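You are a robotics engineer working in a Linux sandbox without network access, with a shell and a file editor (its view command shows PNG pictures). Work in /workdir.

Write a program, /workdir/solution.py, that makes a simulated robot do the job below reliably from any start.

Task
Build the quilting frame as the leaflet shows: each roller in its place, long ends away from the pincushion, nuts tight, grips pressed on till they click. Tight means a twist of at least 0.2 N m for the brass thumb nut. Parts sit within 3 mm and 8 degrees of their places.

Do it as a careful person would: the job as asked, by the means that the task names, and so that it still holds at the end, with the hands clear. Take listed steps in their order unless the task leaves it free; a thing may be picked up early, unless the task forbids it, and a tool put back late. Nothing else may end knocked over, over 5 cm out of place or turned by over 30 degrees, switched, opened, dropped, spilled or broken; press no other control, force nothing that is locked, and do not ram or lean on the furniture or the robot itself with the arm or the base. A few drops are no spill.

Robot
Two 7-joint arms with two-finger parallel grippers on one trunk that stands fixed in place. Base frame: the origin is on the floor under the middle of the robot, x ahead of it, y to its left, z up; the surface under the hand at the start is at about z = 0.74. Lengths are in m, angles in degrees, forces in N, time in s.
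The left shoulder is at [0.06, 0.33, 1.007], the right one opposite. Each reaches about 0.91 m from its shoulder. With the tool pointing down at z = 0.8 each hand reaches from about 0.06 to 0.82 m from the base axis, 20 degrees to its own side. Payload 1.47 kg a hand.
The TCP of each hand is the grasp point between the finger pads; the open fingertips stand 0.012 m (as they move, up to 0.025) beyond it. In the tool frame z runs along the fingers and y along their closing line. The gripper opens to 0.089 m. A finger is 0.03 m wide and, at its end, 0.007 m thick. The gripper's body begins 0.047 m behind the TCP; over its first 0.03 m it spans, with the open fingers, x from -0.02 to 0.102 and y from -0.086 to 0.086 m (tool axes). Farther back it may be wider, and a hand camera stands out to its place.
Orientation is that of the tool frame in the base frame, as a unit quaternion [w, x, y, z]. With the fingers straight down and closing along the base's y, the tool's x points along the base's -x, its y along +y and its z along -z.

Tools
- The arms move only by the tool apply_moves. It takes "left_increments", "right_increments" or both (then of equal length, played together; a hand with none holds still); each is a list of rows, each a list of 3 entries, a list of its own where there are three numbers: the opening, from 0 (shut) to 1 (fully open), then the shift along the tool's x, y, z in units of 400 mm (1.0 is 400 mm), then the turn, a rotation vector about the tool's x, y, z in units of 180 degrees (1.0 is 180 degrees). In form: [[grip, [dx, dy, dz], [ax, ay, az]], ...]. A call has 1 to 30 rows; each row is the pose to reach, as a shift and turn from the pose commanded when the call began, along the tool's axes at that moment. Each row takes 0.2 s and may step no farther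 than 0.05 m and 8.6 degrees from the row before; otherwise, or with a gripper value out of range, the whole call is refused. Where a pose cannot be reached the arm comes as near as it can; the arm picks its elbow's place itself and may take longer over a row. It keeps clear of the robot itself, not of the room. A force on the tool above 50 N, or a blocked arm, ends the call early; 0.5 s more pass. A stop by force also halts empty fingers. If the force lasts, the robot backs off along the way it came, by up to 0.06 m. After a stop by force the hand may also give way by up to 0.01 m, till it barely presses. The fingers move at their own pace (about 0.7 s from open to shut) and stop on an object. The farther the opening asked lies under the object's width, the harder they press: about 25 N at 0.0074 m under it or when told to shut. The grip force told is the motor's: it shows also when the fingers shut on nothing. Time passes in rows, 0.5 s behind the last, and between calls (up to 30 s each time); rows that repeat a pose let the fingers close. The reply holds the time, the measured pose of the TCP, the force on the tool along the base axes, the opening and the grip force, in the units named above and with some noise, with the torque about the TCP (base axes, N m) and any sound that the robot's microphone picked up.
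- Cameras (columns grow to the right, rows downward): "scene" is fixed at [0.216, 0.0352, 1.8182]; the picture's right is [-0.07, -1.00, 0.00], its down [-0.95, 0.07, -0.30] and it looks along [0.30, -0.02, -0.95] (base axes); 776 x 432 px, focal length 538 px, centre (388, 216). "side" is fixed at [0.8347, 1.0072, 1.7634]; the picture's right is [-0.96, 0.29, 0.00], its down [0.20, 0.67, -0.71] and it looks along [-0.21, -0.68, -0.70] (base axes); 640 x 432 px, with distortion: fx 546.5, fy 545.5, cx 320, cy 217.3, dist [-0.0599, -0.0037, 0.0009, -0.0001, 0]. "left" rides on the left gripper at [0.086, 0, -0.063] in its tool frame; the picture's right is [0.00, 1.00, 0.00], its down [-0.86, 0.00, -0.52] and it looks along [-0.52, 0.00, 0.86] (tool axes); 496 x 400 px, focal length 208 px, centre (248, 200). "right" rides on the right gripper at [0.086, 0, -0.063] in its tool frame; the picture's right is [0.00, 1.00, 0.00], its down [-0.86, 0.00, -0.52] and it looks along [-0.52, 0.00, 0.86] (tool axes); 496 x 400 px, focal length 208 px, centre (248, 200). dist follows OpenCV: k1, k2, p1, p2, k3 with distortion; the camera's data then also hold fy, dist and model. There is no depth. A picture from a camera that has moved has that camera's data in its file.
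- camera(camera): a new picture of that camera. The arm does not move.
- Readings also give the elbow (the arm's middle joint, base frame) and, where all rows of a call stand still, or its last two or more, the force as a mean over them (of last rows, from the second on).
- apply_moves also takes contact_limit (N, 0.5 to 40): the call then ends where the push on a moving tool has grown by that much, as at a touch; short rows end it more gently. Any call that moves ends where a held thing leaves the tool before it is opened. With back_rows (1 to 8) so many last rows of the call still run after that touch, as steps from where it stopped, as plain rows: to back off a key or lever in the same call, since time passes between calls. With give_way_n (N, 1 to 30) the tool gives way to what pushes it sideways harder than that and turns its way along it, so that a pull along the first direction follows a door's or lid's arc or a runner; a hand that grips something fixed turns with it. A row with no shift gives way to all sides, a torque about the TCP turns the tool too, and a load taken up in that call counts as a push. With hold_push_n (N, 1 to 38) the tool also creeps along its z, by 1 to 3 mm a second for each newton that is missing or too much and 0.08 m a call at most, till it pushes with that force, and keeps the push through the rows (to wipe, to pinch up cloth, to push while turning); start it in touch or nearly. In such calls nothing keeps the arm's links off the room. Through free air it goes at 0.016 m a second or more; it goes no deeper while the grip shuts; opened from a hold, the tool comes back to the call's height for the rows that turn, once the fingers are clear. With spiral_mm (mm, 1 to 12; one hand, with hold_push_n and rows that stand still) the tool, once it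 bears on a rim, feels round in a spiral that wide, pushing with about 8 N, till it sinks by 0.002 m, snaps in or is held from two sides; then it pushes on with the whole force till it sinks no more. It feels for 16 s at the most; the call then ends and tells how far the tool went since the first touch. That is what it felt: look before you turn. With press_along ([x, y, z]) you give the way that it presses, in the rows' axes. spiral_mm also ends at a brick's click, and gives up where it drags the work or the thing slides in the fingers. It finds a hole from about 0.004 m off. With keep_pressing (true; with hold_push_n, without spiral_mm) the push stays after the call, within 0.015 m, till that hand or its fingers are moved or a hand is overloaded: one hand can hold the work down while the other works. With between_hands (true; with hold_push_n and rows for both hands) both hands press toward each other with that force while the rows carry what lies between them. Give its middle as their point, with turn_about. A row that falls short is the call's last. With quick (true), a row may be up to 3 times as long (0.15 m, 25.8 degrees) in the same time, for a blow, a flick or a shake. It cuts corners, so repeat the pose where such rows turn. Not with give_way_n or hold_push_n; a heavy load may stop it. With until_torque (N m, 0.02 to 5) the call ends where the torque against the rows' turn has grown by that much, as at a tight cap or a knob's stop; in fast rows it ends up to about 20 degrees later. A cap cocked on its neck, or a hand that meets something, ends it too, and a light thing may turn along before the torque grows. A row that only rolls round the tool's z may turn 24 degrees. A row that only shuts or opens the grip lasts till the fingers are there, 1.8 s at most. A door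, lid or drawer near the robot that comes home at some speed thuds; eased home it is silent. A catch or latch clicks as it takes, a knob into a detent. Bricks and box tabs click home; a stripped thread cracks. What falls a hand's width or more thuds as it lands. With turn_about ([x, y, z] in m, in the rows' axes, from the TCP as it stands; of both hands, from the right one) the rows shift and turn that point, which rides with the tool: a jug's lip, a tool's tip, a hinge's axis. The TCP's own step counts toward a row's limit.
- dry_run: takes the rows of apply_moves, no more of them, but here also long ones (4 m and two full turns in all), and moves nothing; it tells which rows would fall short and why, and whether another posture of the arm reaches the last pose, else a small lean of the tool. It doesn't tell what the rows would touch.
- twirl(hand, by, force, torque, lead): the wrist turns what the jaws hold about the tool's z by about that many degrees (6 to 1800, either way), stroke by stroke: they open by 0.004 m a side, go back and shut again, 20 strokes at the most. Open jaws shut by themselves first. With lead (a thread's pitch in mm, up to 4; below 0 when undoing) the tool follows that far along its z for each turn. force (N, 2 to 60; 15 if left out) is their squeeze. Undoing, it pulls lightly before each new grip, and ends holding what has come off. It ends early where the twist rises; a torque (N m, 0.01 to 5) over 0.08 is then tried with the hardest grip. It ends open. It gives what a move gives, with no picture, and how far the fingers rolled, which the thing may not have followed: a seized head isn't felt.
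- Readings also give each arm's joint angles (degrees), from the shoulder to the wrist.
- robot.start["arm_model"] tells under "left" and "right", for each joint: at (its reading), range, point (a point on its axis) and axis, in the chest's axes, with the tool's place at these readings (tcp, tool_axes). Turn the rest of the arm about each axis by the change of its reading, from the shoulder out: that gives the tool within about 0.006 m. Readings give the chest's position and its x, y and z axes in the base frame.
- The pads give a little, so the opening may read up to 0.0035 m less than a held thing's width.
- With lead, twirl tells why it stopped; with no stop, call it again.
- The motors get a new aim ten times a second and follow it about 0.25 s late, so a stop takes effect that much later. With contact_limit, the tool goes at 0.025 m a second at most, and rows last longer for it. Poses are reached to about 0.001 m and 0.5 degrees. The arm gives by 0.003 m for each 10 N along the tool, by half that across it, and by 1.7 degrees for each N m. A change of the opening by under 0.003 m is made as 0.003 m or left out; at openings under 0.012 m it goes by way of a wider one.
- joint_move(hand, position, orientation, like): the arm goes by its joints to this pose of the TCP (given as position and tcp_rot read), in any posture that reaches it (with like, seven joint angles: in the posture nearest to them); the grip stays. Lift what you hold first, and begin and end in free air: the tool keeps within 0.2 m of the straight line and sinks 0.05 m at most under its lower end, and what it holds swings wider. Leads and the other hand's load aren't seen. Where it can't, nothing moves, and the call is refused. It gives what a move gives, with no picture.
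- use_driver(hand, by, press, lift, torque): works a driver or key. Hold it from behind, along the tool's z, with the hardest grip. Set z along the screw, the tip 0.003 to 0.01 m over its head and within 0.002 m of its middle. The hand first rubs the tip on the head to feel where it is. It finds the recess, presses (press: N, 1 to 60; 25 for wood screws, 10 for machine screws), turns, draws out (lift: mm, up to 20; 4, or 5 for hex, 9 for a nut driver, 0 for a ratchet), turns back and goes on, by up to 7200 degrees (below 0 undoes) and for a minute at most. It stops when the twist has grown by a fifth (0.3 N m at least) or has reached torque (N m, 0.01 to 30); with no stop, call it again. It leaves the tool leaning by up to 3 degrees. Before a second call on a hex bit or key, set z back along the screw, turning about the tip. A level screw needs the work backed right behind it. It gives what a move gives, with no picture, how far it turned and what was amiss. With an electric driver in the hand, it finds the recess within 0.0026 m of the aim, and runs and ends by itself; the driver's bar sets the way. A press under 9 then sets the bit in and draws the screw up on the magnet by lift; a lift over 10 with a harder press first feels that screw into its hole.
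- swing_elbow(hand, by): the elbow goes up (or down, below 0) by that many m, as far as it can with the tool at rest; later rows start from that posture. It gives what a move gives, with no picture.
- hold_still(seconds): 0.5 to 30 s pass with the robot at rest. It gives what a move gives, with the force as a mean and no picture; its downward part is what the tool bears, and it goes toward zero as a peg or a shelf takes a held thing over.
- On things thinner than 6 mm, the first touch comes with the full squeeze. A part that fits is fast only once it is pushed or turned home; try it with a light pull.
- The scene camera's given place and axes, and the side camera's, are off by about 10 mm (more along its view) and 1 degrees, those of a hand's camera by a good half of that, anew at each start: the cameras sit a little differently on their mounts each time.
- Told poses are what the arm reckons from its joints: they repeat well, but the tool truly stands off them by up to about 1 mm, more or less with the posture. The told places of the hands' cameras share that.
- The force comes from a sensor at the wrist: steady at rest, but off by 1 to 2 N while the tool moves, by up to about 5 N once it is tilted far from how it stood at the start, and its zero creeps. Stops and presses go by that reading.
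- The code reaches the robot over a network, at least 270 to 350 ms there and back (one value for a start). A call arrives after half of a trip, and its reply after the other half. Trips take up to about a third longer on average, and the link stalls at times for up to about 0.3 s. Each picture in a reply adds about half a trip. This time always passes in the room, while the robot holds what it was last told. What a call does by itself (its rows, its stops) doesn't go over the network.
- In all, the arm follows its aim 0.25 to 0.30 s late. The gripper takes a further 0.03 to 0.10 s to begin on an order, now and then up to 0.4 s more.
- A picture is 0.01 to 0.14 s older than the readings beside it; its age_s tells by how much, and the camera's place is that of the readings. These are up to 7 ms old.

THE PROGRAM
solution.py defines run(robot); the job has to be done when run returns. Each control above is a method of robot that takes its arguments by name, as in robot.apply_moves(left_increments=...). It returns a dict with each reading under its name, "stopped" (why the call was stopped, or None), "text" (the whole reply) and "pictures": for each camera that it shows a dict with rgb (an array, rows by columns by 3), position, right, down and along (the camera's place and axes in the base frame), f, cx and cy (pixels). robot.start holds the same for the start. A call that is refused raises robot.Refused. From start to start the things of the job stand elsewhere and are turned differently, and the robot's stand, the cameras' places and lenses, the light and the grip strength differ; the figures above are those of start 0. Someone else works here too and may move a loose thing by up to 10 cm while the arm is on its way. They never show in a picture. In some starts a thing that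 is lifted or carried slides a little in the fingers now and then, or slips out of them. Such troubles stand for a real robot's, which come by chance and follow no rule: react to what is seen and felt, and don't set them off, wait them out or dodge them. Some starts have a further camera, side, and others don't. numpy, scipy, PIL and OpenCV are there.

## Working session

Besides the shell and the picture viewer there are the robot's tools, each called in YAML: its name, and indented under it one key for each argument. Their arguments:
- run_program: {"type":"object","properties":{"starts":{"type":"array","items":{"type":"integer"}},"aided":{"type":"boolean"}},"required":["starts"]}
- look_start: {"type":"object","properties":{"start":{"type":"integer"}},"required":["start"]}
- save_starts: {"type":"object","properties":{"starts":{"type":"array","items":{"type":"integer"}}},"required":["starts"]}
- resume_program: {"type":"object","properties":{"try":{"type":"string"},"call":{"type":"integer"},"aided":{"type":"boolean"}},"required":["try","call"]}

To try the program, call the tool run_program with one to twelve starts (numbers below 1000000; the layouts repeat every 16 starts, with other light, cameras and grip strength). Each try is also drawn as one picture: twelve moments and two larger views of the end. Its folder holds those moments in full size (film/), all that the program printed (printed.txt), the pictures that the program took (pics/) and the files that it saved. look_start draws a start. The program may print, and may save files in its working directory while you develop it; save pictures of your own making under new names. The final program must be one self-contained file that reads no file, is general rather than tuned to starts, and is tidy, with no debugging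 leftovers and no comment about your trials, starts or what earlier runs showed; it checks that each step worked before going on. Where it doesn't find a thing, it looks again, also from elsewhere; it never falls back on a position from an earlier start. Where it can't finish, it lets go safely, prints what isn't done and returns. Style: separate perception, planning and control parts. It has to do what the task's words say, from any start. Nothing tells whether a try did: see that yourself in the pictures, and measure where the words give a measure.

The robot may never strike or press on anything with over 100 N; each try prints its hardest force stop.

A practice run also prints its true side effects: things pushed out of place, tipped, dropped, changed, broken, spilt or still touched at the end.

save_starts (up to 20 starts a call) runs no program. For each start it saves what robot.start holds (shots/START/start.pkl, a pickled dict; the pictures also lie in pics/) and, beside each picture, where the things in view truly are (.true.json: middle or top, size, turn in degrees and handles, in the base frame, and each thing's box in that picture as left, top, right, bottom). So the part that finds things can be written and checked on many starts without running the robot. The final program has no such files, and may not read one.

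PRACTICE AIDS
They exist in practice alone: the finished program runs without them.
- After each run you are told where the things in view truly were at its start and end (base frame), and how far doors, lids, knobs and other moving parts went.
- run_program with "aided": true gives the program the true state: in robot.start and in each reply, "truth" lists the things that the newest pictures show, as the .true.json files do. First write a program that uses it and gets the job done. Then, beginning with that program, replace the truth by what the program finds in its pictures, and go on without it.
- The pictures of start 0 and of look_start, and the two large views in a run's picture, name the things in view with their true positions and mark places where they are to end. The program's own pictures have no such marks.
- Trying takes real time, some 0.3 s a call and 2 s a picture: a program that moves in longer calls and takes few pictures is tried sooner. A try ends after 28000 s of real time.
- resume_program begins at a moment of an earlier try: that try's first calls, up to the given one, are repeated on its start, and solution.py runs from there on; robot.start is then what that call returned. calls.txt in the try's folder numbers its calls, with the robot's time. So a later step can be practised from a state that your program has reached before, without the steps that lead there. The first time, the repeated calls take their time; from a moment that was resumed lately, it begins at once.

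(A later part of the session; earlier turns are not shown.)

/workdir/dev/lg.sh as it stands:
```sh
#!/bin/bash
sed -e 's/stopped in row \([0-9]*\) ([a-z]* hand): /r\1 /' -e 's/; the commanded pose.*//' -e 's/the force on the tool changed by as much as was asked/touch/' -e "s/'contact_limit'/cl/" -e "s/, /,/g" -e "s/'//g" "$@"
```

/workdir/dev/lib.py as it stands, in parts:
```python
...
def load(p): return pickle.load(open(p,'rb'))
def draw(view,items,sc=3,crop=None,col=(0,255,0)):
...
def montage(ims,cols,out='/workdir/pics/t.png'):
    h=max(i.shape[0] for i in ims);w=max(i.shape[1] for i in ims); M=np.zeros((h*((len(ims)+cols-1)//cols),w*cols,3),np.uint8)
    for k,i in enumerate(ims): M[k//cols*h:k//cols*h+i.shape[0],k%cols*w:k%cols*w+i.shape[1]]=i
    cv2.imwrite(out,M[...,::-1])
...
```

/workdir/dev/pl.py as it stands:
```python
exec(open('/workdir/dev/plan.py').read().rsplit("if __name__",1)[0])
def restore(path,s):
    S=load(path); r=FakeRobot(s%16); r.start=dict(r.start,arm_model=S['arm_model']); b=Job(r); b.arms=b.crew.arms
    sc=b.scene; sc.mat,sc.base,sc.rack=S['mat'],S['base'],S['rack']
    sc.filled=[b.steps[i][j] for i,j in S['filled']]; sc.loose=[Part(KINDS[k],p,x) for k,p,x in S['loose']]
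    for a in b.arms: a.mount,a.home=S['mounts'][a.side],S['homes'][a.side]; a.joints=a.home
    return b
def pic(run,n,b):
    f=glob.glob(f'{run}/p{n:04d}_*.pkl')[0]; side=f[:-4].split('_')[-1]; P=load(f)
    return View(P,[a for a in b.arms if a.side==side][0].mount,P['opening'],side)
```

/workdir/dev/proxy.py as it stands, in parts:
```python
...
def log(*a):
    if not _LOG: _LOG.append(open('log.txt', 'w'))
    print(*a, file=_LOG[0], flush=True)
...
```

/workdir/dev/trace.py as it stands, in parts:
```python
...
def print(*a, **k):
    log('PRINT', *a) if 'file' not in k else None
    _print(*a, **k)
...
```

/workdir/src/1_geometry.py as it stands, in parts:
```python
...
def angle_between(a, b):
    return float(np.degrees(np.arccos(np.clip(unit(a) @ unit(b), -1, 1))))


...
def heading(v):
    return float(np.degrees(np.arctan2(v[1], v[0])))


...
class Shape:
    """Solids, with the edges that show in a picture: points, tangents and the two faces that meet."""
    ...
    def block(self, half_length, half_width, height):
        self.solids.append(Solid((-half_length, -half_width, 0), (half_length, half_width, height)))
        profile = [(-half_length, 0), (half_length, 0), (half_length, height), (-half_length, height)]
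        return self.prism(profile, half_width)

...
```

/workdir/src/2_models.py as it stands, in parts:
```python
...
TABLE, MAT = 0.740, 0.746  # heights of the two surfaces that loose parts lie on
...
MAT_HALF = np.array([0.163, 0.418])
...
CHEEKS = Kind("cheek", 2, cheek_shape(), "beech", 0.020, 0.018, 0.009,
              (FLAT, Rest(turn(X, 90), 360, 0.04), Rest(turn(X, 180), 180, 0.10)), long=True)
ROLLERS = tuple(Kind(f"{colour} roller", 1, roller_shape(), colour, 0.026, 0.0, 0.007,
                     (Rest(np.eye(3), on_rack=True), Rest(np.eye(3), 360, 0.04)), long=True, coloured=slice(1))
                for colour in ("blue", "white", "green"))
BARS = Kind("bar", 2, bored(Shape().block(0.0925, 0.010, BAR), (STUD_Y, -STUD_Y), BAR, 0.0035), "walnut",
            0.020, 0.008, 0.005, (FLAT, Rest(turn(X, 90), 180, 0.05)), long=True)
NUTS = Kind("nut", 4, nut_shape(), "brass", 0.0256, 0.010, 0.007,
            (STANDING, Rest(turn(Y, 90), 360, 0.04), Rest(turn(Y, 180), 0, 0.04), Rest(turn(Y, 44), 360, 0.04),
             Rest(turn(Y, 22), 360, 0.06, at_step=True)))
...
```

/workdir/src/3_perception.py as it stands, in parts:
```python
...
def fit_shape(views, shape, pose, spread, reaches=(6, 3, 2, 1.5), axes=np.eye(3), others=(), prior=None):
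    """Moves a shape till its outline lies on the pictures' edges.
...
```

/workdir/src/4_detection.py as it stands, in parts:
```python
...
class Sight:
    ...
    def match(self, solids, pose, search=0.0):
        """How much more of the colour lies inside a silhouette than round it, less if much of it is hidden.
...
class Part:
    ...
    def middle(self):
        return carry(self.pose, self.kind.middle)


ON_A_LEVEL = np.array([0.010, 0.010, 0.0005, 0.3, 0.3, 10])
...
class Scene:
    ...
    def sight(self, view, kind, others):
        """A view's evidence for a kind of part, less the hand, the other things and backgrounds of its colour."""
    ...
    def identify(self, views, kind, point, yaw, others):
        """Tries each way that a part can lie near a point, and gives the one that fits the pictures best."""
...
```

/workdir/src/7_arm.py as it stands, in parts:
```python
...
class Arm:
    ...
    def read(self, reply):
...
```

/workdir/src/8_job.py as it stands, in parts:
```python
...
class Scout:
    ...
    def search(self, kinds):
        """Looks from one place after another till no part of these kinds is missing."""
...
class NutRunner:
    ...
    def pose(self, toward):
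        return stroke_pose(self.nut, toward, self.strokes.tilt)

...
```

```bash
cd /workdir; python - <<'E'
exec(open('/workdir/dev/pl.py').read())
ims=[]
for s in (20,29):
    fs=sorted(glob.glob(f'runs/018_start{s}/s*.pkl')); b=restore(fs[-1],s); ps=sorted(glob.glob(f'runs/018_start{s}/p*.pkl'))
    print(s,fs[-1],[(p.kind.name,p.middle().round(3),round(p.score,2),round(angle_between(p.pose[:3,2],Z))) for p in b.scene.loose if p.kind in (CHEEKS,BARS)])
    P=load(ps[-1]); print([t for t in P['truth'] if 'cheek' in t['name'] or 'bar' in t['name']])
    n0={20:158,29:261}[s]
    for f in [f for f in ps if int(f.split('/')[-1][1:5])>n0][{20:1,29:0}[s]:][:2]:
        v=pic(f'runs/018_start{s}',int(f.split('/')[-1][1:5]),b); ims.append(draw(v,[(p.kind.shape,p.pose) for p in b.scene.loose],sc=2)); print(f)
montage(ims,2)
E
```

```text
20 runs/018_start20/s0761.pkl [('bar', array([ 0.698, -0.202,  0.752]), np.float64(0.89), 0), ('bar', array([ 0.628, -0.294,  0.751]), np.float64(0.89), 4)]
[{'name': 'notched cheek', 'centre': [0.706, 0.218, 0.823], 'size': [0.02, 0.185, 0.034], 'yaw': -90.0, 'tilt': 0, 'foot_top_z': [0.806, 0.84]}, {'name': 'top bar', 'centre': [0.697, -0.203, 0.752], 'size': [0.02, 0.185, 0.012], 'yaw': -90.0, 'tilt': 0, 'foot_top_z': [0.746, 0.758]}, {'name': 'notched cheek', 'centre': [0.719, 0.037, 0.783], 'size': [0.02, 0.185, 0.034], 'yaw': -89.0, 'tilt': 0, 'foot_top_z': [0.766, 0.8]}, {'name': 'top bar', 'centre': [0.626, -0.294, 0.752], 'size': [0.02, 0.185, 0.012], 'yaw': -53.0, 'tilt': 5, 'foot_top_z': [0.74, 0.764]}]
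runs/018_start20/p0162_right.pkl
runs/018_start20/p0164_right.pkl
29 runs/018_start29/s0292.pkl [('bar', array([ 0.653, -0.504,  0.75 ]), np.float64(0.72), 90)]
[{'name': 'notched cheek', 'centre': [0.665, 0.154, 0.823], 'size': [0.02, 0.185, 0.034], 'yaw': -88.0, 'tilt': 0, 'foot_top_z': [0.806, 0.84]}, {'name': 'top bar', 'centre': [0.665, 0.154, 0.846], 'size': [0.02, 0.185, 0.012], 'yaw': -88.0, 'tilt': 0, 'foot_top_z': [0.84, 0.852]}, {'name': 'notched cheek', 'centre': [0.674, -0.066, 0.823], 'size': [0.02, 0.185, 0.034], 'yaw': -88.0, 'tilt': 0, 'foot_top_z': [0.806, 0.84]}, {'name': 'top bar', 'centre': [0.652, -0.505, 0.75], 'size': [0.02, 0.185, 0.012], 'yaw': -107.0, 'tilt': 90, 'foot_top_z': [0.74, 0.76]}]
runs/018_start29/p0265_right.pkl
runs/018_start29/p0268_right.pkl
```

View /workdir/pics/t.png

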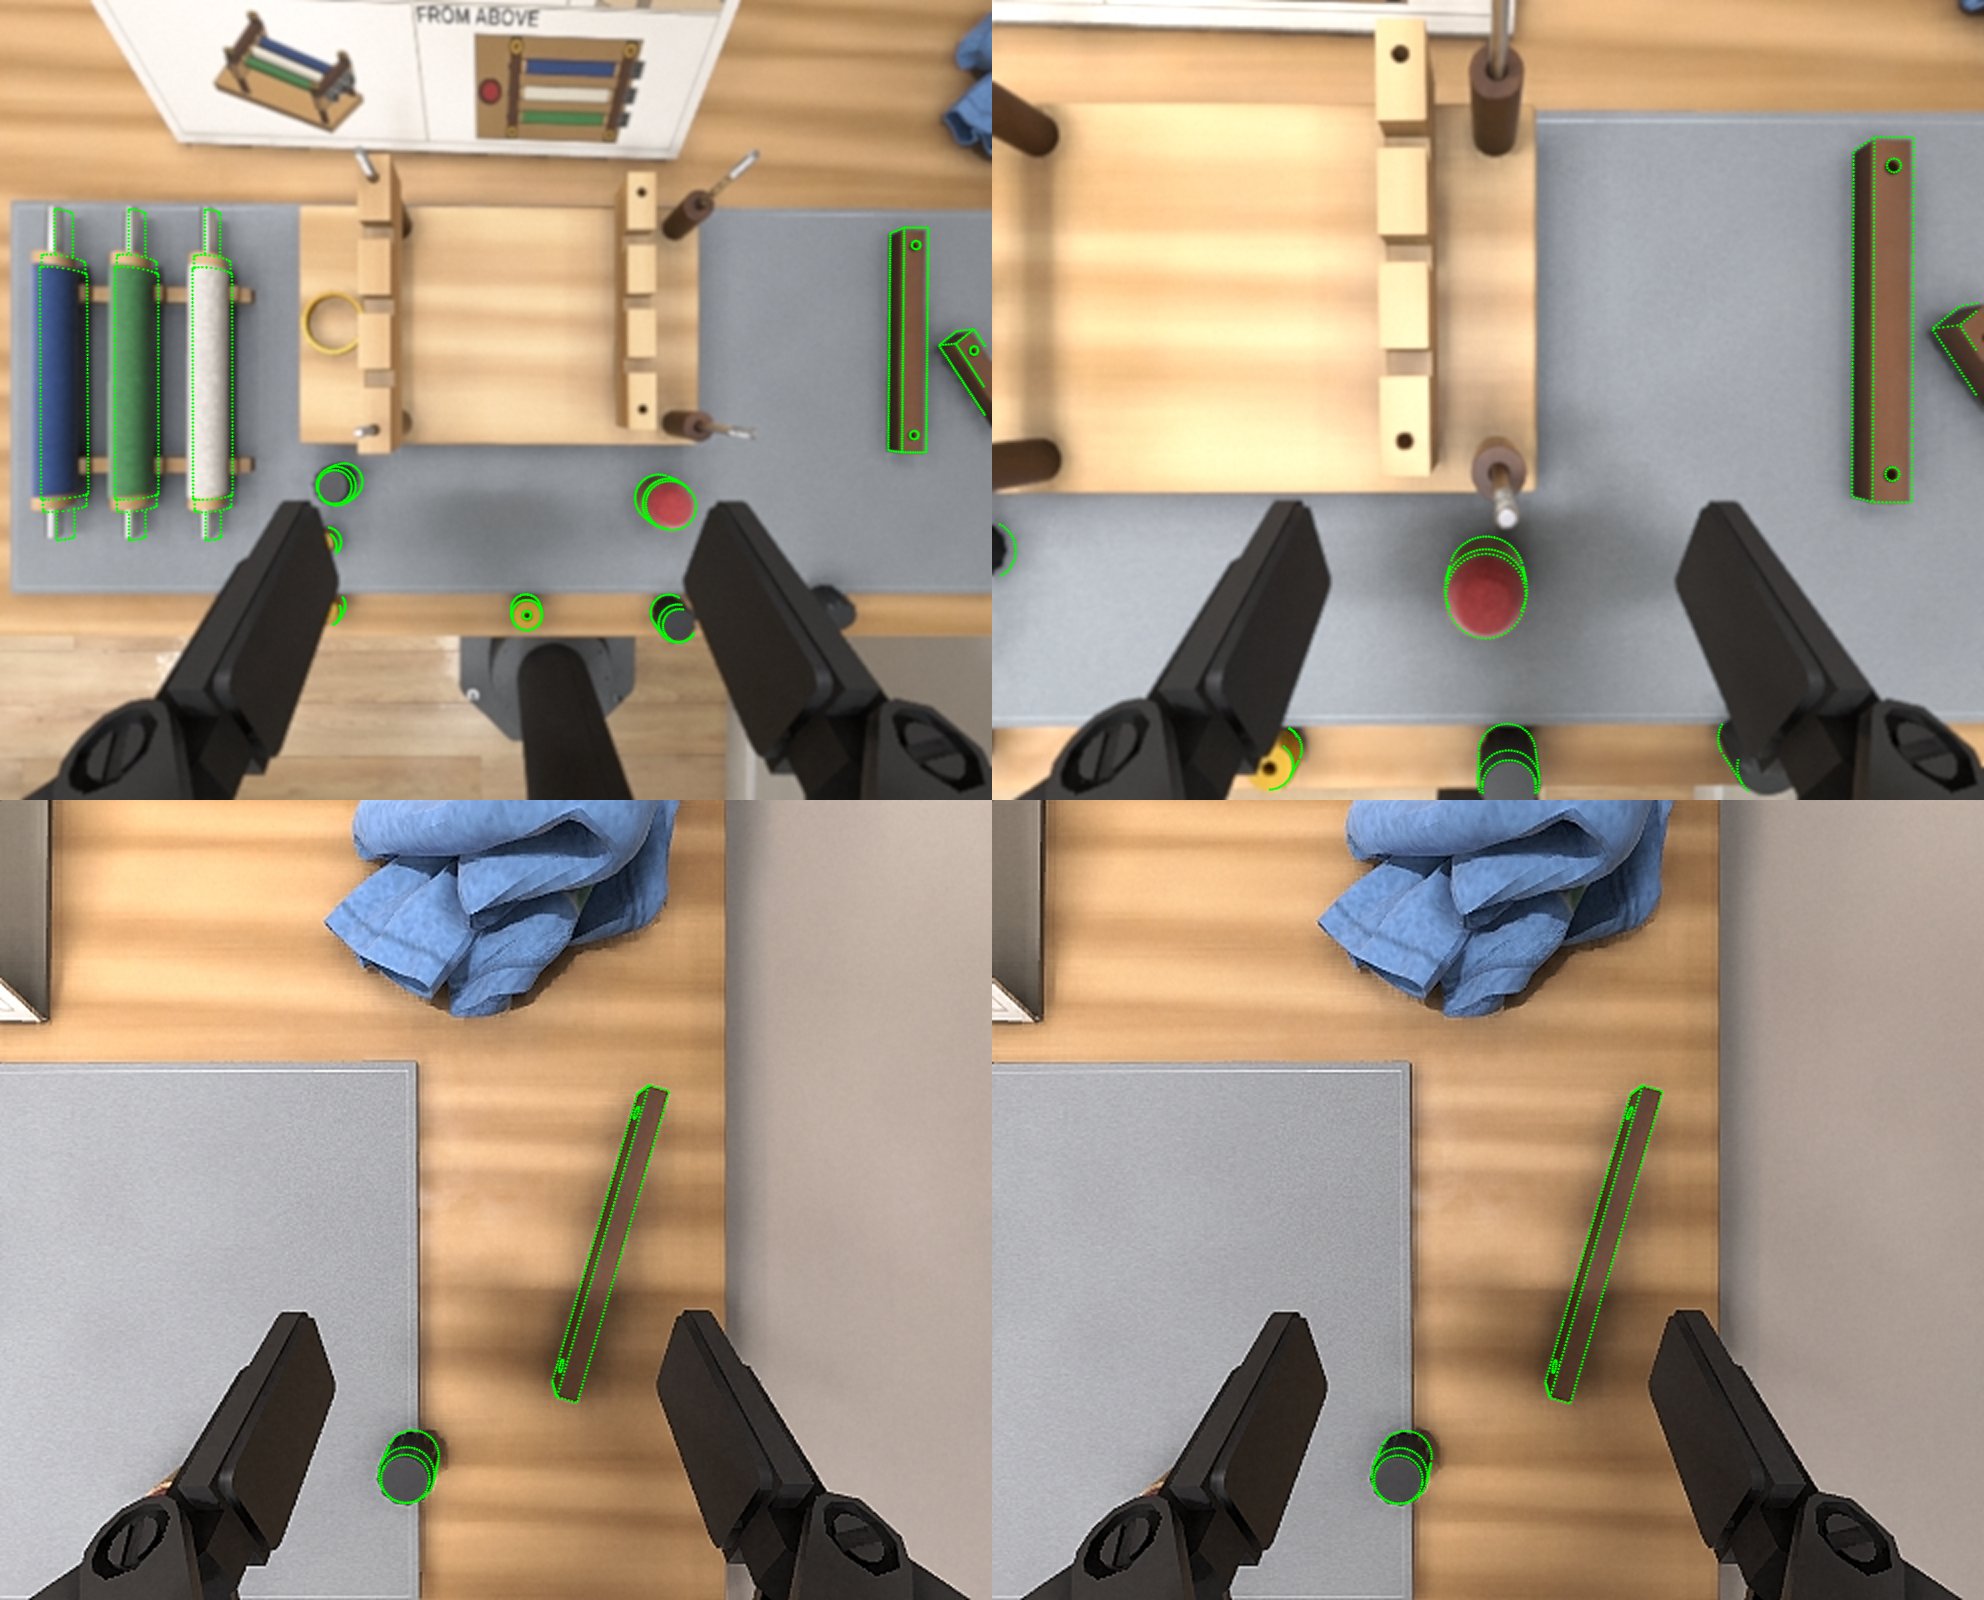

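```bash
cd /workdir; dev/lg.sh runs/018_start17/log.txt | grep -B1 -A12 -m2 "CHOOSE white" | grep "STATE\|camera\|CHOOSE\|PRINT" | cut -c1-100;  cat > /tmp/a.py <<'E'
exec(open('/workdir/dev/pl.py').read())
import re
L=open('runs/018_start17/log.txt').read().split('\n'); ims=[]
for k,l in enumerate(L):
    if 'CHOOSE white' in l:
        st=int(L[k-1].split()[1]); ns=[int(re.search(r'#(\d+)',x).group(1)) for x in L[k:k+9] if 'camera' in x][:2]
        b=restore(f'runs/018_start17/s{st:04d}.pkl',17); sc=b.scene; vs=[pic('runs/018_start17',n,b) for n in ns]
        part=[p for p in sc.loose if p.kind is ROLLERS[1]][0]; oth=[p for p in sc.loose if p is not part]
        ims+=[draw(v,[(part.kind.shape,part.pose)],sc=1) for v in vs]
        s0=sc.sight(vs[0],part.kind,[]); print('match',s0.match(part.kind.shape.solids[:1],part.pose,0.004)[0])
        for vv in (vs[::-1],):
            r=sc.identify(vv,part.kind,part.middle(),heading(part.pose[:3,0]),oth); f=fit_shape(vv,part.kind.shape,part.pose,ON_A_LEVEL,(4,3,2,1.5)); print(r and (r.middle(),r.score),f.support,f.pose[:3,3])
montage(ims,3)
E
python /tmp/a.py
```

```text
STATE 179
CHOOSE white roller [512.3,317.0,767.0] tilt0 s0.91 seat[30.0,0.0] left h1 t0 c5.9 up0.0 > h-90 t-0 
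  #183 camera left
  #185 camera left
PRINT Setback: a white roller is not where it was.
  #188 camera left
STATE 191
CHOOSE white roller [530.0,318.1,767.0] tilt0 s0.58 seat[30.0,0.0] left h0 t-0 c4.5 up0.0 > h90 t0 c
  #194 camera left
PRINT Setback: a white roller is not where it was.
STATE 194
CHOOSE white roller [511.3,317.5,766.6] tilt0 s0.61 seat[30.0,0.0] left h0 t-0 c0.6 up0.0 > h-90 t-0
  #196 camera left
  #198 camera left
match 0.31344783306121826
None 0.8344428694423709 [0.511 0.318 0.767]
match 0.26794224977493286
(array([0.525, 0.318, 0.767]), np.float64(0.503976377592048)) 0.639549310567337 [0.528 0.318 0.767]
match 0.48630833625793457
(array([0.51 , 0.318, 0.767]), np.float64(0.6675299949467726)) 0.8545955937702687 [0.51  0.318 0.767]
```

View /workdir/pics/t.png

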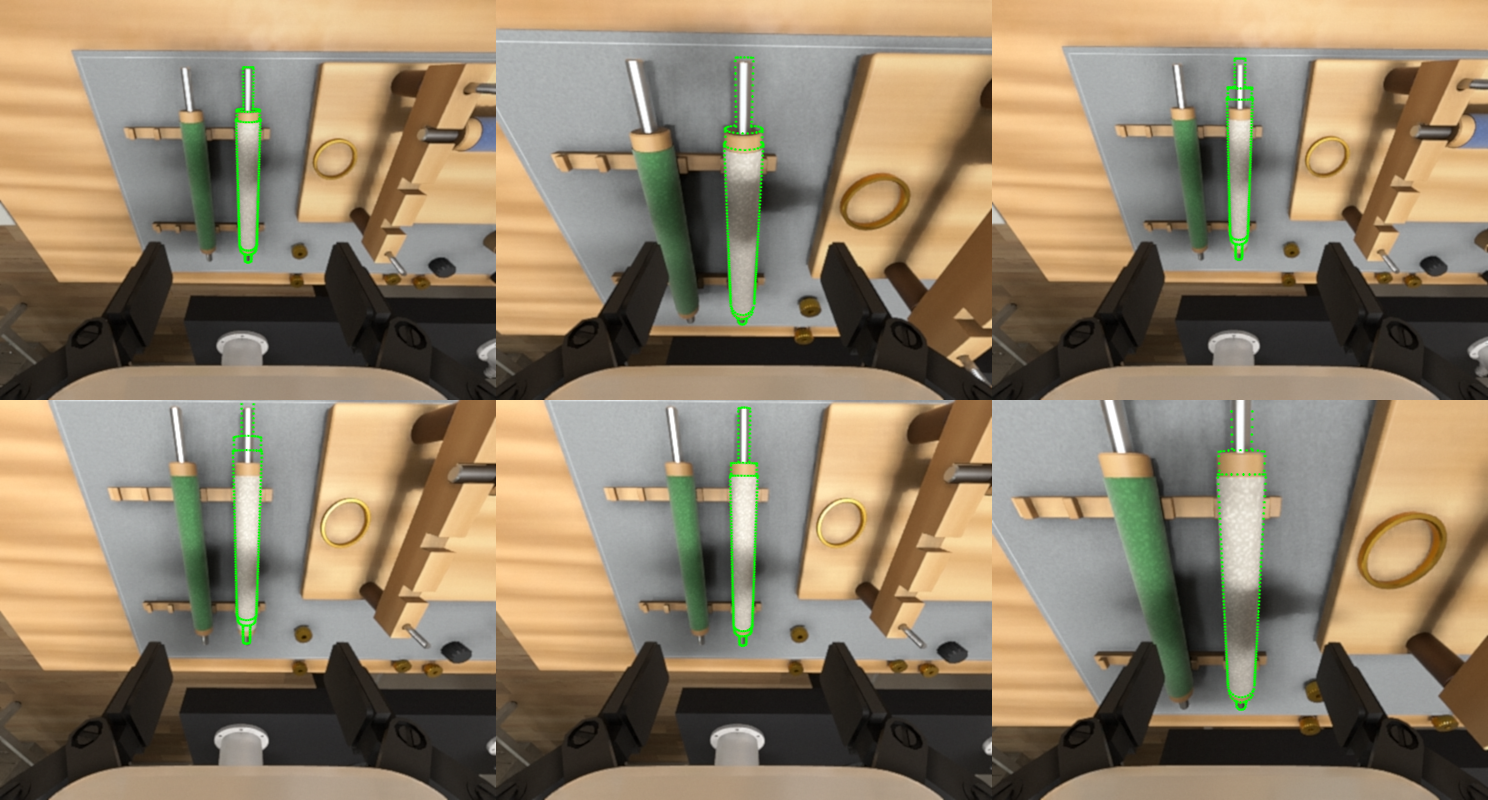

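```bash
cd /workdir; for k in leg cheek roller bar nut grip; do echo -n "$k: "; grep -h "HEIGHT.*$k" runs/018_start*/log.txt | sed -e 's/.*'$k' \([-0-9.None]*\).*/\1/' | tr '\n' ' '; echo; done; for s in 16 17 19 20 21 24 27 29; do echo -n "$s: "; grep -h FELT runs/018_start$s/log.txt | sed -e 's/.*\[\(.*\)\].*/\1/' -e 's/-0.0/0/g' -e 's/0\.0/0/g' -e 's/ //g' | tr '\n' ' '; echo; done; grep -h "STATE\|^  #" runs/018_start27/log.txt | awk '/STATE/{printf "%s ", t} {if(match($0,/t=[0-9.]+/)) t=substr($0,RSTART+2,RLENGTH-4)}'
```

```text
leg: -1.3 -0.5 -0.1 -2.4 -1.7 -1.2 -1.0 -0.1 -0.7 -1.9 -2.8 -0.4 -1.6 -0.9 -0.9 -0.2 -2.3 -0.7 -1.8 -1.6 -0.2 -0.6 -1.5 -1.1 -0.3 -1.7 -1.3 -1.2 0.4 -0.5 -1.0 -1.5 
cheek: -0.1 -0.9 -0.5 -0.4 -0.0 -1.3 0.2 None None None None -1.7 -1.1 -0.3 -0.8 -0.7 -1.1 -1.3 -0.9 
roller: 0.1 0.2 0.2 -1.2 0.4 -1.0 -0.8 -0.1 -0.3 -0.7 0.2 -0.3 0.1 0.6 -0.0 -1.6 -0.6 -0.8 0.4 1.1 0.8 
bar: -1.1 -1.6 0.3 1.1 -1.1 -1.9 -2.0 -1.7 -0.2 -2.1 -1.1 -1.3 2.6 
nut: 5.4 5.2 5.7 5.7 2.7 3.5 6.5 5.9 None None 12.2 5.5 5.0 5.4 4.8 3.3 5.3 3.9 4.1 5.5 4.4 4.8 4.9 4.6 3.9 
grip: None -0.9 None -0.3 None -0.4 None -0.1 None -1.2 None 0.1 None None None None -1.4 None 0.3 0.4 None 0.4 
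16: -1.2,0,0 -2.4,0,0 0,0,0 -2.4,0,0 0,0,0 0,0,0 0,0,0 1.4,0,0.5 0,0,0 0,0,0 0,0,0 -1.2,0,0 0,0,0 0,0,0 0,0,0 1.3,0,-0.6 1.3,0,-0.6 
17: -2.4,0,0.1 -1.2,0,0 -2.4,0,0 -1.2,0,0 0,0,0 0,0,0 -1.5,0,-0.2 0,0,0 0,0,0 0,0,0 0,0,0 1.2,0,0.2 -2.4,0,0.2 0,0,0 -2.3,0,0.7 
19: 0,0,0 0,0,0 0,0,0 -1.2,0,0 0,0,0 -1.2,0,0 0,0,0 0,0,0 0,0,0 0,0,0 0,0,0 1.8,-1.2,1.5 1.2,0,-0.3 -2.4,0,-0.3 -1.2,0,0 1.3,0,-0.6 2.5,0,-1.2 1.3,0,-0.6 0,0,0 
20: -1.1,0,-0.4 -1.2,0,0 0,0,0 -1.2,1.2,0 0,0,0 
21: -1.2,0,-0.2 -1.2,1.2,0 -1.2,0,0 -1.2,0,0 -1.2,0,0.3 0,0,0 0,0,0 0,0,0 0,0,0 0,0,0 -1.2,0,0 -1.2,0,0 0,0,0 -1.2,0,0 
24: 0,0,0 -1.2,0,0 -1.2,0,0 0,0,0 0,0,0 0,1.2,0 0,0,0 0,0,0 0,0,0 0,0,0 0,0,0 -2.4,0,-0.3 0,0,0 -1.2,0,0 0,0,0 0,-1.4,0 1.3,-1.4,-0.6 0,0,0 0,0,0 
27: -1.2,0,0 -1.2,0,0 -1.2,0,0 -1.2,0,0 0,0,0 0,0,0 0,0,0 0,0,0 0,0,0 0,0,0 0,0,0 -1.2,0,0 -1.2,0,0 0,0,0 0,0,0 1.3,0,-0.6 1.3,-1.4,-0.6 
29: -1.1,0,-0.4 0,0,0 0,0,0 -2.4,0,-0.1 0,0,0 0,0,0 0,0,0 0,0,0 4.3,0,-1.2 0,0,0 
31 76 118 158 199 235 269 310 349 387 424 459 499 536 570 607 745 912 1066 1203 1283 1375 1457 1482 1507 1532 1557 1581 1605 1630 1654 1678 1702 1727 
```

```bash
cd /workdir; f=$(grep -l "HEIGHT nut 12.2" runs/018_start*/log.txt); echo $f; dev/lg.sh $f | grep -B32 "HEIGHT nut 12.2" | cut -c1-140; grep "NUT \|STROKES\|TWIST" $f | cut -c1-100 | sed -n '1,24p';  grep -h -B3 "HEIGHT bar 2.6" runs/018_start*/log.txt | cut -c1-160
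```

```text
runs/018_start19/log.txt
  #294 t=551.4 apply l 3  p=[576.4,153.9,905.1] o=26.9 g=22.0 F=[-1.1,-0.1,0.0] T=[-0.05,-0.12,-0.14]  
  #295 t=552.9 apply l 3 {cl: 3} p=[576.3,154.3,892.0] o=26.9 g=21.9 F=[-1.2,0.1,0.5] T=[-0.11,-0.11,-0.14]  
  #296 t=554.9 apply l 10 {cl: 2.5} p=[576.8,153.6,888.5] o=26.9 g=21.5 F=[-0.3,0.3,1.2] T=[-0.11,-0.1,-0.14] STOP r6 touch
  #297 t=557.2 apply l 10 {cl: 2.5} p=[575.9,151.8,888.6] o=26.9 g=21.5 F=[-1.3,0.5,1.0] T=[-0.11,-0.17,-0.19] STOP r7 touch
  #298 t=559.6 apply l 11 {cl: 2.5} p=[576.8,155.4,887.4] o=26.9 g=21.9 F=[0.0,1.5,1.2] T=[-0.12,-0.14,-0.16] STOP r8 touch
  #299 t=561.8 apply l 10 {cl: 2.5} p=[575.3,154.6,888.4] o=26.9 g=21.4 F=[-1.0,1.0,0.7] T=[-0.11,-0.16,-0.18] STOP r7 touch
  #300 t=564.1 apply l 10 {cl: 2.5} p=[577.8,154.3,887.5] o=26.9 g=21.9 F=[-0.6,0.9,0.8] T=[-0.11,-0.15,-0.18] STOP r8 touch
  #301 t=566.1 apply l 10 {cl: 2.5} p=[576.0,151.4,888.5] o=26.9 g=21.7 F=[-1.1,0.1,0.8] T=[-0.12,-0.15,-0.18] STOP r6 touch
  #302 t=568.7 apply l 10 {cl: 2.5} p=[577.8,156.8,886.0] o=26.9 g=21.2 F=[-0.4,1.1,1.0] T=[-0.14,-0.12,-0.15] STOP r9 touch
  #303 t=570.7 apply l 9 {cl: 2.5} p=[574.7,152.9,888.6] o=26.9 g=22.1 F=[-1.3,0.7,0.8] T=[-0.16,-0.15,-0.19] STOP r6 touch
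  #304 t=573.1 apply l 10 {cl: 2.5} p=[577.5,151.8,888.5] o=26.9 g=22.4 F=[-0.9,0.0,0.8] T=[-0.06,-0.16,-0.16] STOP r8 touch
  #305 t=575.5 apply l 10 {cl: 2.5} p=[575.6,155.6,887.3] o=26.9 g=21.7 F=[-0.5,0.8,1.1] T=[-0.13,-0.12,-0.15] STOP r8 touch
  #306 t=577.8 apply l 10 {cl: 2.5} p=[578.2,155.1,887.1] o=26.9 g=22.0 F=[-0.7,1.0,1.2] T=[-0.15,-0.13,-0.18] STOP r8 touch
  #307 t=579.9 apply l 10 {cl: 2.5} p=[574.9,151.6,888.0] o=25.9 g=22.1 F=[-1.4,0.1,0.3] T=[-0.1,-0.15,-0.17] STOP r7 touch
  #308 t=582.1 apply l 10 {cl: 2.5} p=[576.9,151.3,887.6] o=25.9 g=22.1 F=[-1.0,0.7,1.2] T=[-0.16,-0.13,-0.17] STOP r7 touch
  #309 t=585.0 apply l 10 {cl: 2.5} p=[576.1,156.8,879.6] o=25.9 g=21.5 F=[-1.7,2.2,1.3] T=[-0.04,-0.15,-0.16]  
 FELT offset(tool) [1.8,-1.2,1.5] n=309 
  #310 t=586.1 apply l 1 {cl: 4} p=[575.9,156.7,879.5] o=25.9 g=22.1 F=[0.9,1.9,2.6] T=[-0.06,-0.21,-0.2]  
  #311 t=587.5 apply l 2  p=[575.7,156.9,878.4] o=31.7 g=0.0 F=[-1.5,0.1,0.3] T=[-0.05,-0.16,-0.17]  
  #312 t=589.5 apply l 6  p=[575.9,156.4,908.8] o=31.7 g=0.0 F=[-1.4,0.4,0.7] T=[-0.12,-0.15,-0.18]  
  #313 camera left
 HEIGHT nut None TRUTH-mine [-0.1,3.5,10.5] tilt 30 yaw 50.0 
 LOOK [530.1,167.5,852.0]
  #314 t=591.5 apply l 2  p=[575.8,156.6,913.2] o=31.7 g=0.1 F=[-1.3,0.2,0.5] T=[-0.08,-0.14,-0.16]  
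  #315 t=593.1 apply l 2  p=[575.9,156.7,913.2] o=88.8 g=0.1 F=[-1.3,0.1,0.4] T=[-0.07,-0.14,-0.16]  
  #316 t=595.6 joint l   p=[489.6,167.2,923.5] o=88.8 g=0.1 F=[-0.2,-0.2,0.5] T=[0.0,-0.01,0.01]  
  #317 camera left
 HEIGHT nut None TRUTH-mine [-0.7,3.6,10.5] tilt 30 yaw 50.0 
 LOOK [563.6,120.4,852.0]
  #318 t=598.5 joint l   p=[330.0,420.4,1080.4] o=88.8 g=0.1 F=[0.3,-0.3,0.3] T=[0.03,0.02,-0.01]  
  #319 t=601.1 joint r   p=[549.6,82.8,923.5] o=88.8 g=0.0 F=[0.0,0.1,0.9] T=[-0.07,0.05,-0.04]  
  #320 camera right
 HEIGHT nut 12.2 TRUTH-mine [0.1,2.1,10.5] tilt 30 yaw 50.0 
STROKES ('left', 0, 100, -180) 
 NUT [733.9, 168.4, 856.2]  TRUTH-mine [-154.9, 2.6, 6.3] tilt 27 yaw 51.0 
 NUT [735.2, 167.9, 857.2]  TRUTH-mine [-156.2, 3.1, 5.3] tilt 26 yaw 51.0 
 NUT [734.6, 168.3, 854.7]  TRUTH-mine [-156.6, 1.7, 7.8] tilt 22 yaw 51.0 
 NUT [735.0, 168.3, 852.0]  TRUTH-mine [-157.0, -0.3, 5.5] tilt 0 yaw 53.0 
 TWIST 0.250 
STROKES ('left', 0, 124, -164) 
 NUT [577.5, 168.3, 856.9]  TRUTH-mine [0.5, -0.3, 0.6] tilt 0 yaw 53.0 
 NUT [578.4, 168.2, 857.4]  TRUTH-mine [-1.4, -0.2, 0.1] tilt 0 yaw 124.0 
 NUT [578.0, 168.1, 854.7]  TRUTH-mine [-1.0, -0.1, -1.2] tilt 0 yaw 53.0 
 NUT [577.5, 168.1, 852.5]  TRUTH-mine [-0.5, -0.1, -1.0] tilt 0 yaw 27.0 
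STROKES ('left', 0, 124, -164) 
 NUT [580.5, 166.5, 856.3]  TRUTH-mine [-4.5, 1.5, -4.8] tilt 0 yaw 6.0 
 NUT [580.5, 166.5, 855.5] (not seen) TRUTH-mine [-2.5, 2.5, -4.0] tilt 0 yaw 5.0 
 NUT [580.5, 166.5, 854.7] (not seen) TRUTH-mine [-7.5, -2.5, -3.2] tilt 0 yaw 8.0 
 NUT [580.6, 169.4, 852.4]  TRUTH-mine [-0.6, 0.6, -0.9] tilt 0 yaw 6.0 
 TWIST 0.170 
STROKES ('right', 30, 92, -52) 
 NUT [737.0, -49.7, 856.4]  TRUTH-mine [0.0, 0.7, 1.1] tilt 0 yaw -71.0 
 NUT [736.8, -49.9, 856.1]  TRUTH-mine [-0.8, 0.9, 1.4] tilt 0 yaw 144.0 
 NUT [736.0, -51.0, 854.8]  TRUTH-mine [-0.0, 1.0, 0.7] tilt 0 yaw -70.0 
 NUT [735.4, -51.9, 852.4]  TRUTH-mine [-0.4, 0.9, 2.1] tilt 0 yaw 69.0 
 NUT [735.0, -52.7, 851.3]  TRUTH-mine [0.0, 0.7, 1.2] tilt 0 yaw -147.0 
 NUT [734.7, -53.4, 850.3]  TRUTH-mine [-0.7, 0.4, 1.2] tilt 0 yaw -93.0 
  #249 t=482.9 apply r 2  p=[664.1, 154.5, 874.8] o=26.0 g=0.1 F=[-0.6, -0.6, -0.5] T=[0.09, -0.11, 0.03]  
  #250 t=485.0 apply r 6  p=[664.1, 154.4, 904.8] o=26.0 g=0.2 F=[-0.7, -0.8, -0.8] T=[0.09, -0.15, 0.05]  
  #251 camera right
 HEIGHT bar 2.6 TRUTH-mine [-0.3, -0.7, 0.0] tilt 0 yaw -88.0 
```

```bash
cd /workdir; dev/lg.sh runs/018_start17/log.txt | grep -B1 "met something" | grep '#' | cut -c1-130; dev/lg.sh runs/018_start24/log.txt | grep -B1 "met something" | grep '#' | cut -c1-130; cat > /tmp/a.py <<'E'
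exec(open('/workdir/dev/pl.py').read())
import re
L=open('runs/018_start17/log.txt').read().split('\n'); ims=[]
for k,l in enumerate(L):
    if 'CHOOSE nut [315.6' in l or 'CHOOSE nut [313.8, -4.5' in l:
        st=int(L[k-1].split()[1]); ns=[int(re.search(r'#(\d+)',x).group(1)) for x in L[k:k+9] if 'camera' in x][:2]
        b=restore(f'runs/018_start17/s{st:04d}.pkl',17); sc=b.scene; vs=[pic('runs/018_start17',n,b) for n in ns]
        sh=Shape(0.005).block(*MAT_HALF, MAT - TABLE)
        ims+=[draw(v,[(sh,sc.mat)]+[(p.kind.shape,p.pose) for p in sc.loose if p.kind is NUTS],sc=2)[150:550,250:750] for v in vs[1:]]
        print(sc.mat[:3,3],heading(sc.mat[:3,0]))
montage(ims,2)
E
python /tmp/a.py; for s in 16 17 19 20 21 24 27 29; do python - <<E
import pickle,glob,numpy as np
S=pickle.load(open(sorted(glob.glob('/workdir/runs/018_start$s/s*.pkl'))[0],'rb')); m=S['mat']; print($s,(m[:3,3]*1000).round(1),np.degrees(np.arctan2(m[1,0],m[0,0])).round(2),(S['base'][:2,3]*1000).round(1), ((S['rack'][:2,3]-m[:2,3])*1000).round(1))
E
done
```

```text
  #308 t=570.4 apply l 10 {cl: 4} p=[314.5,227.6,770.3] o=41.7 g=0.6 F=[-0.2,0.2,3.2] T=[0.07,0.07,0.02] STOP r10 touch
  #342 t=636.7 apply l 10 {cl: 4} p=[312.3,-4.3,770.2] o=41.7 g=0.2 F=[0.4,1.0,2.1] T=[0.01,-0.02,0.0] STOP r10 touch
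  #350 t=651.4 apply l 10 {cl: 4} p=[314.7,227.0,770.1] o=41.7 g=0.2 F=[0.6,-0.1,1.3] T=[-0.09,-0.01,0.0] STOP r10 touch
  #358 t=667.3 apply l 9 {cl: 4} p=[312.9,-4.5,770.4] o=41.1 g=0.0 F=[0.1,0.1,0.5] T=[-0.02,0.0,0.0] STOP r9 touch
  #366 t=685.2 apply l 9 {cl: 4} p=[313.9,226.8,772.3] o=41.1 g=0.1 F=[-0.1,0.8,2.7] T=[-0.04,0.0,-0.01] STOP r9 touch
  #374 t=699.5 apply l 9 {cl: 4} p=[311.7,-4.5,770.4] o=41.7 g=0.1 F=[0.0,0.7,1.6] T=[-0.03,-0.03,0.01] STOP r9 touch
  #382 t=716.0 apply l 10 {cl: 4} p=[314.8,226.7,773.2] o=41.1 g=0.1 F=[-1.0,0.2,2.5] T=[-0.01,-0.15,-0.02] STOP r10 touch
  #298 t=556.1 apply l 10 {cl: 4} p=[319.1,159.9,770.7] o=41.9 g=0.3 F=[0.0,-0.4,1.3] T=[0.05,0.03,0.01] STOP r10 touch
[0.498 0.077 0.742] -0.007582121052863411
[0.498 0.077 0.742] -0.007582121052863411
16 [547.3 129.2 743.4] -0.08 [607.  163.1] [ 14.7 301.2]
17 [497.7  77.2 742.4] -0.01 [559.1  86.7] [ 14.4 299.6]
19 [597.4  77.6 743.1] -0.09 [658.3  87.9] [ 15.3 300.1]
20 [645.7 128.5 741.6] 0.11 [706.5 136.7] [ 13.4 298.8]
21 [496.1  78.7 741.6] -0.13 [557.6  89.4] [ 15.3 300.4]
24 [496.8  27.8 742.7] -0.01 [557.7  37.1] [ 13.3 299.3]
27 [496.5  27.2 742. ] -0.1 [557.1  37.2] [ 13.7 299.9]
29 [598.9  27.4 742.4] 0.12 [670.5  77.1] [ 14.3 304.7]
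```

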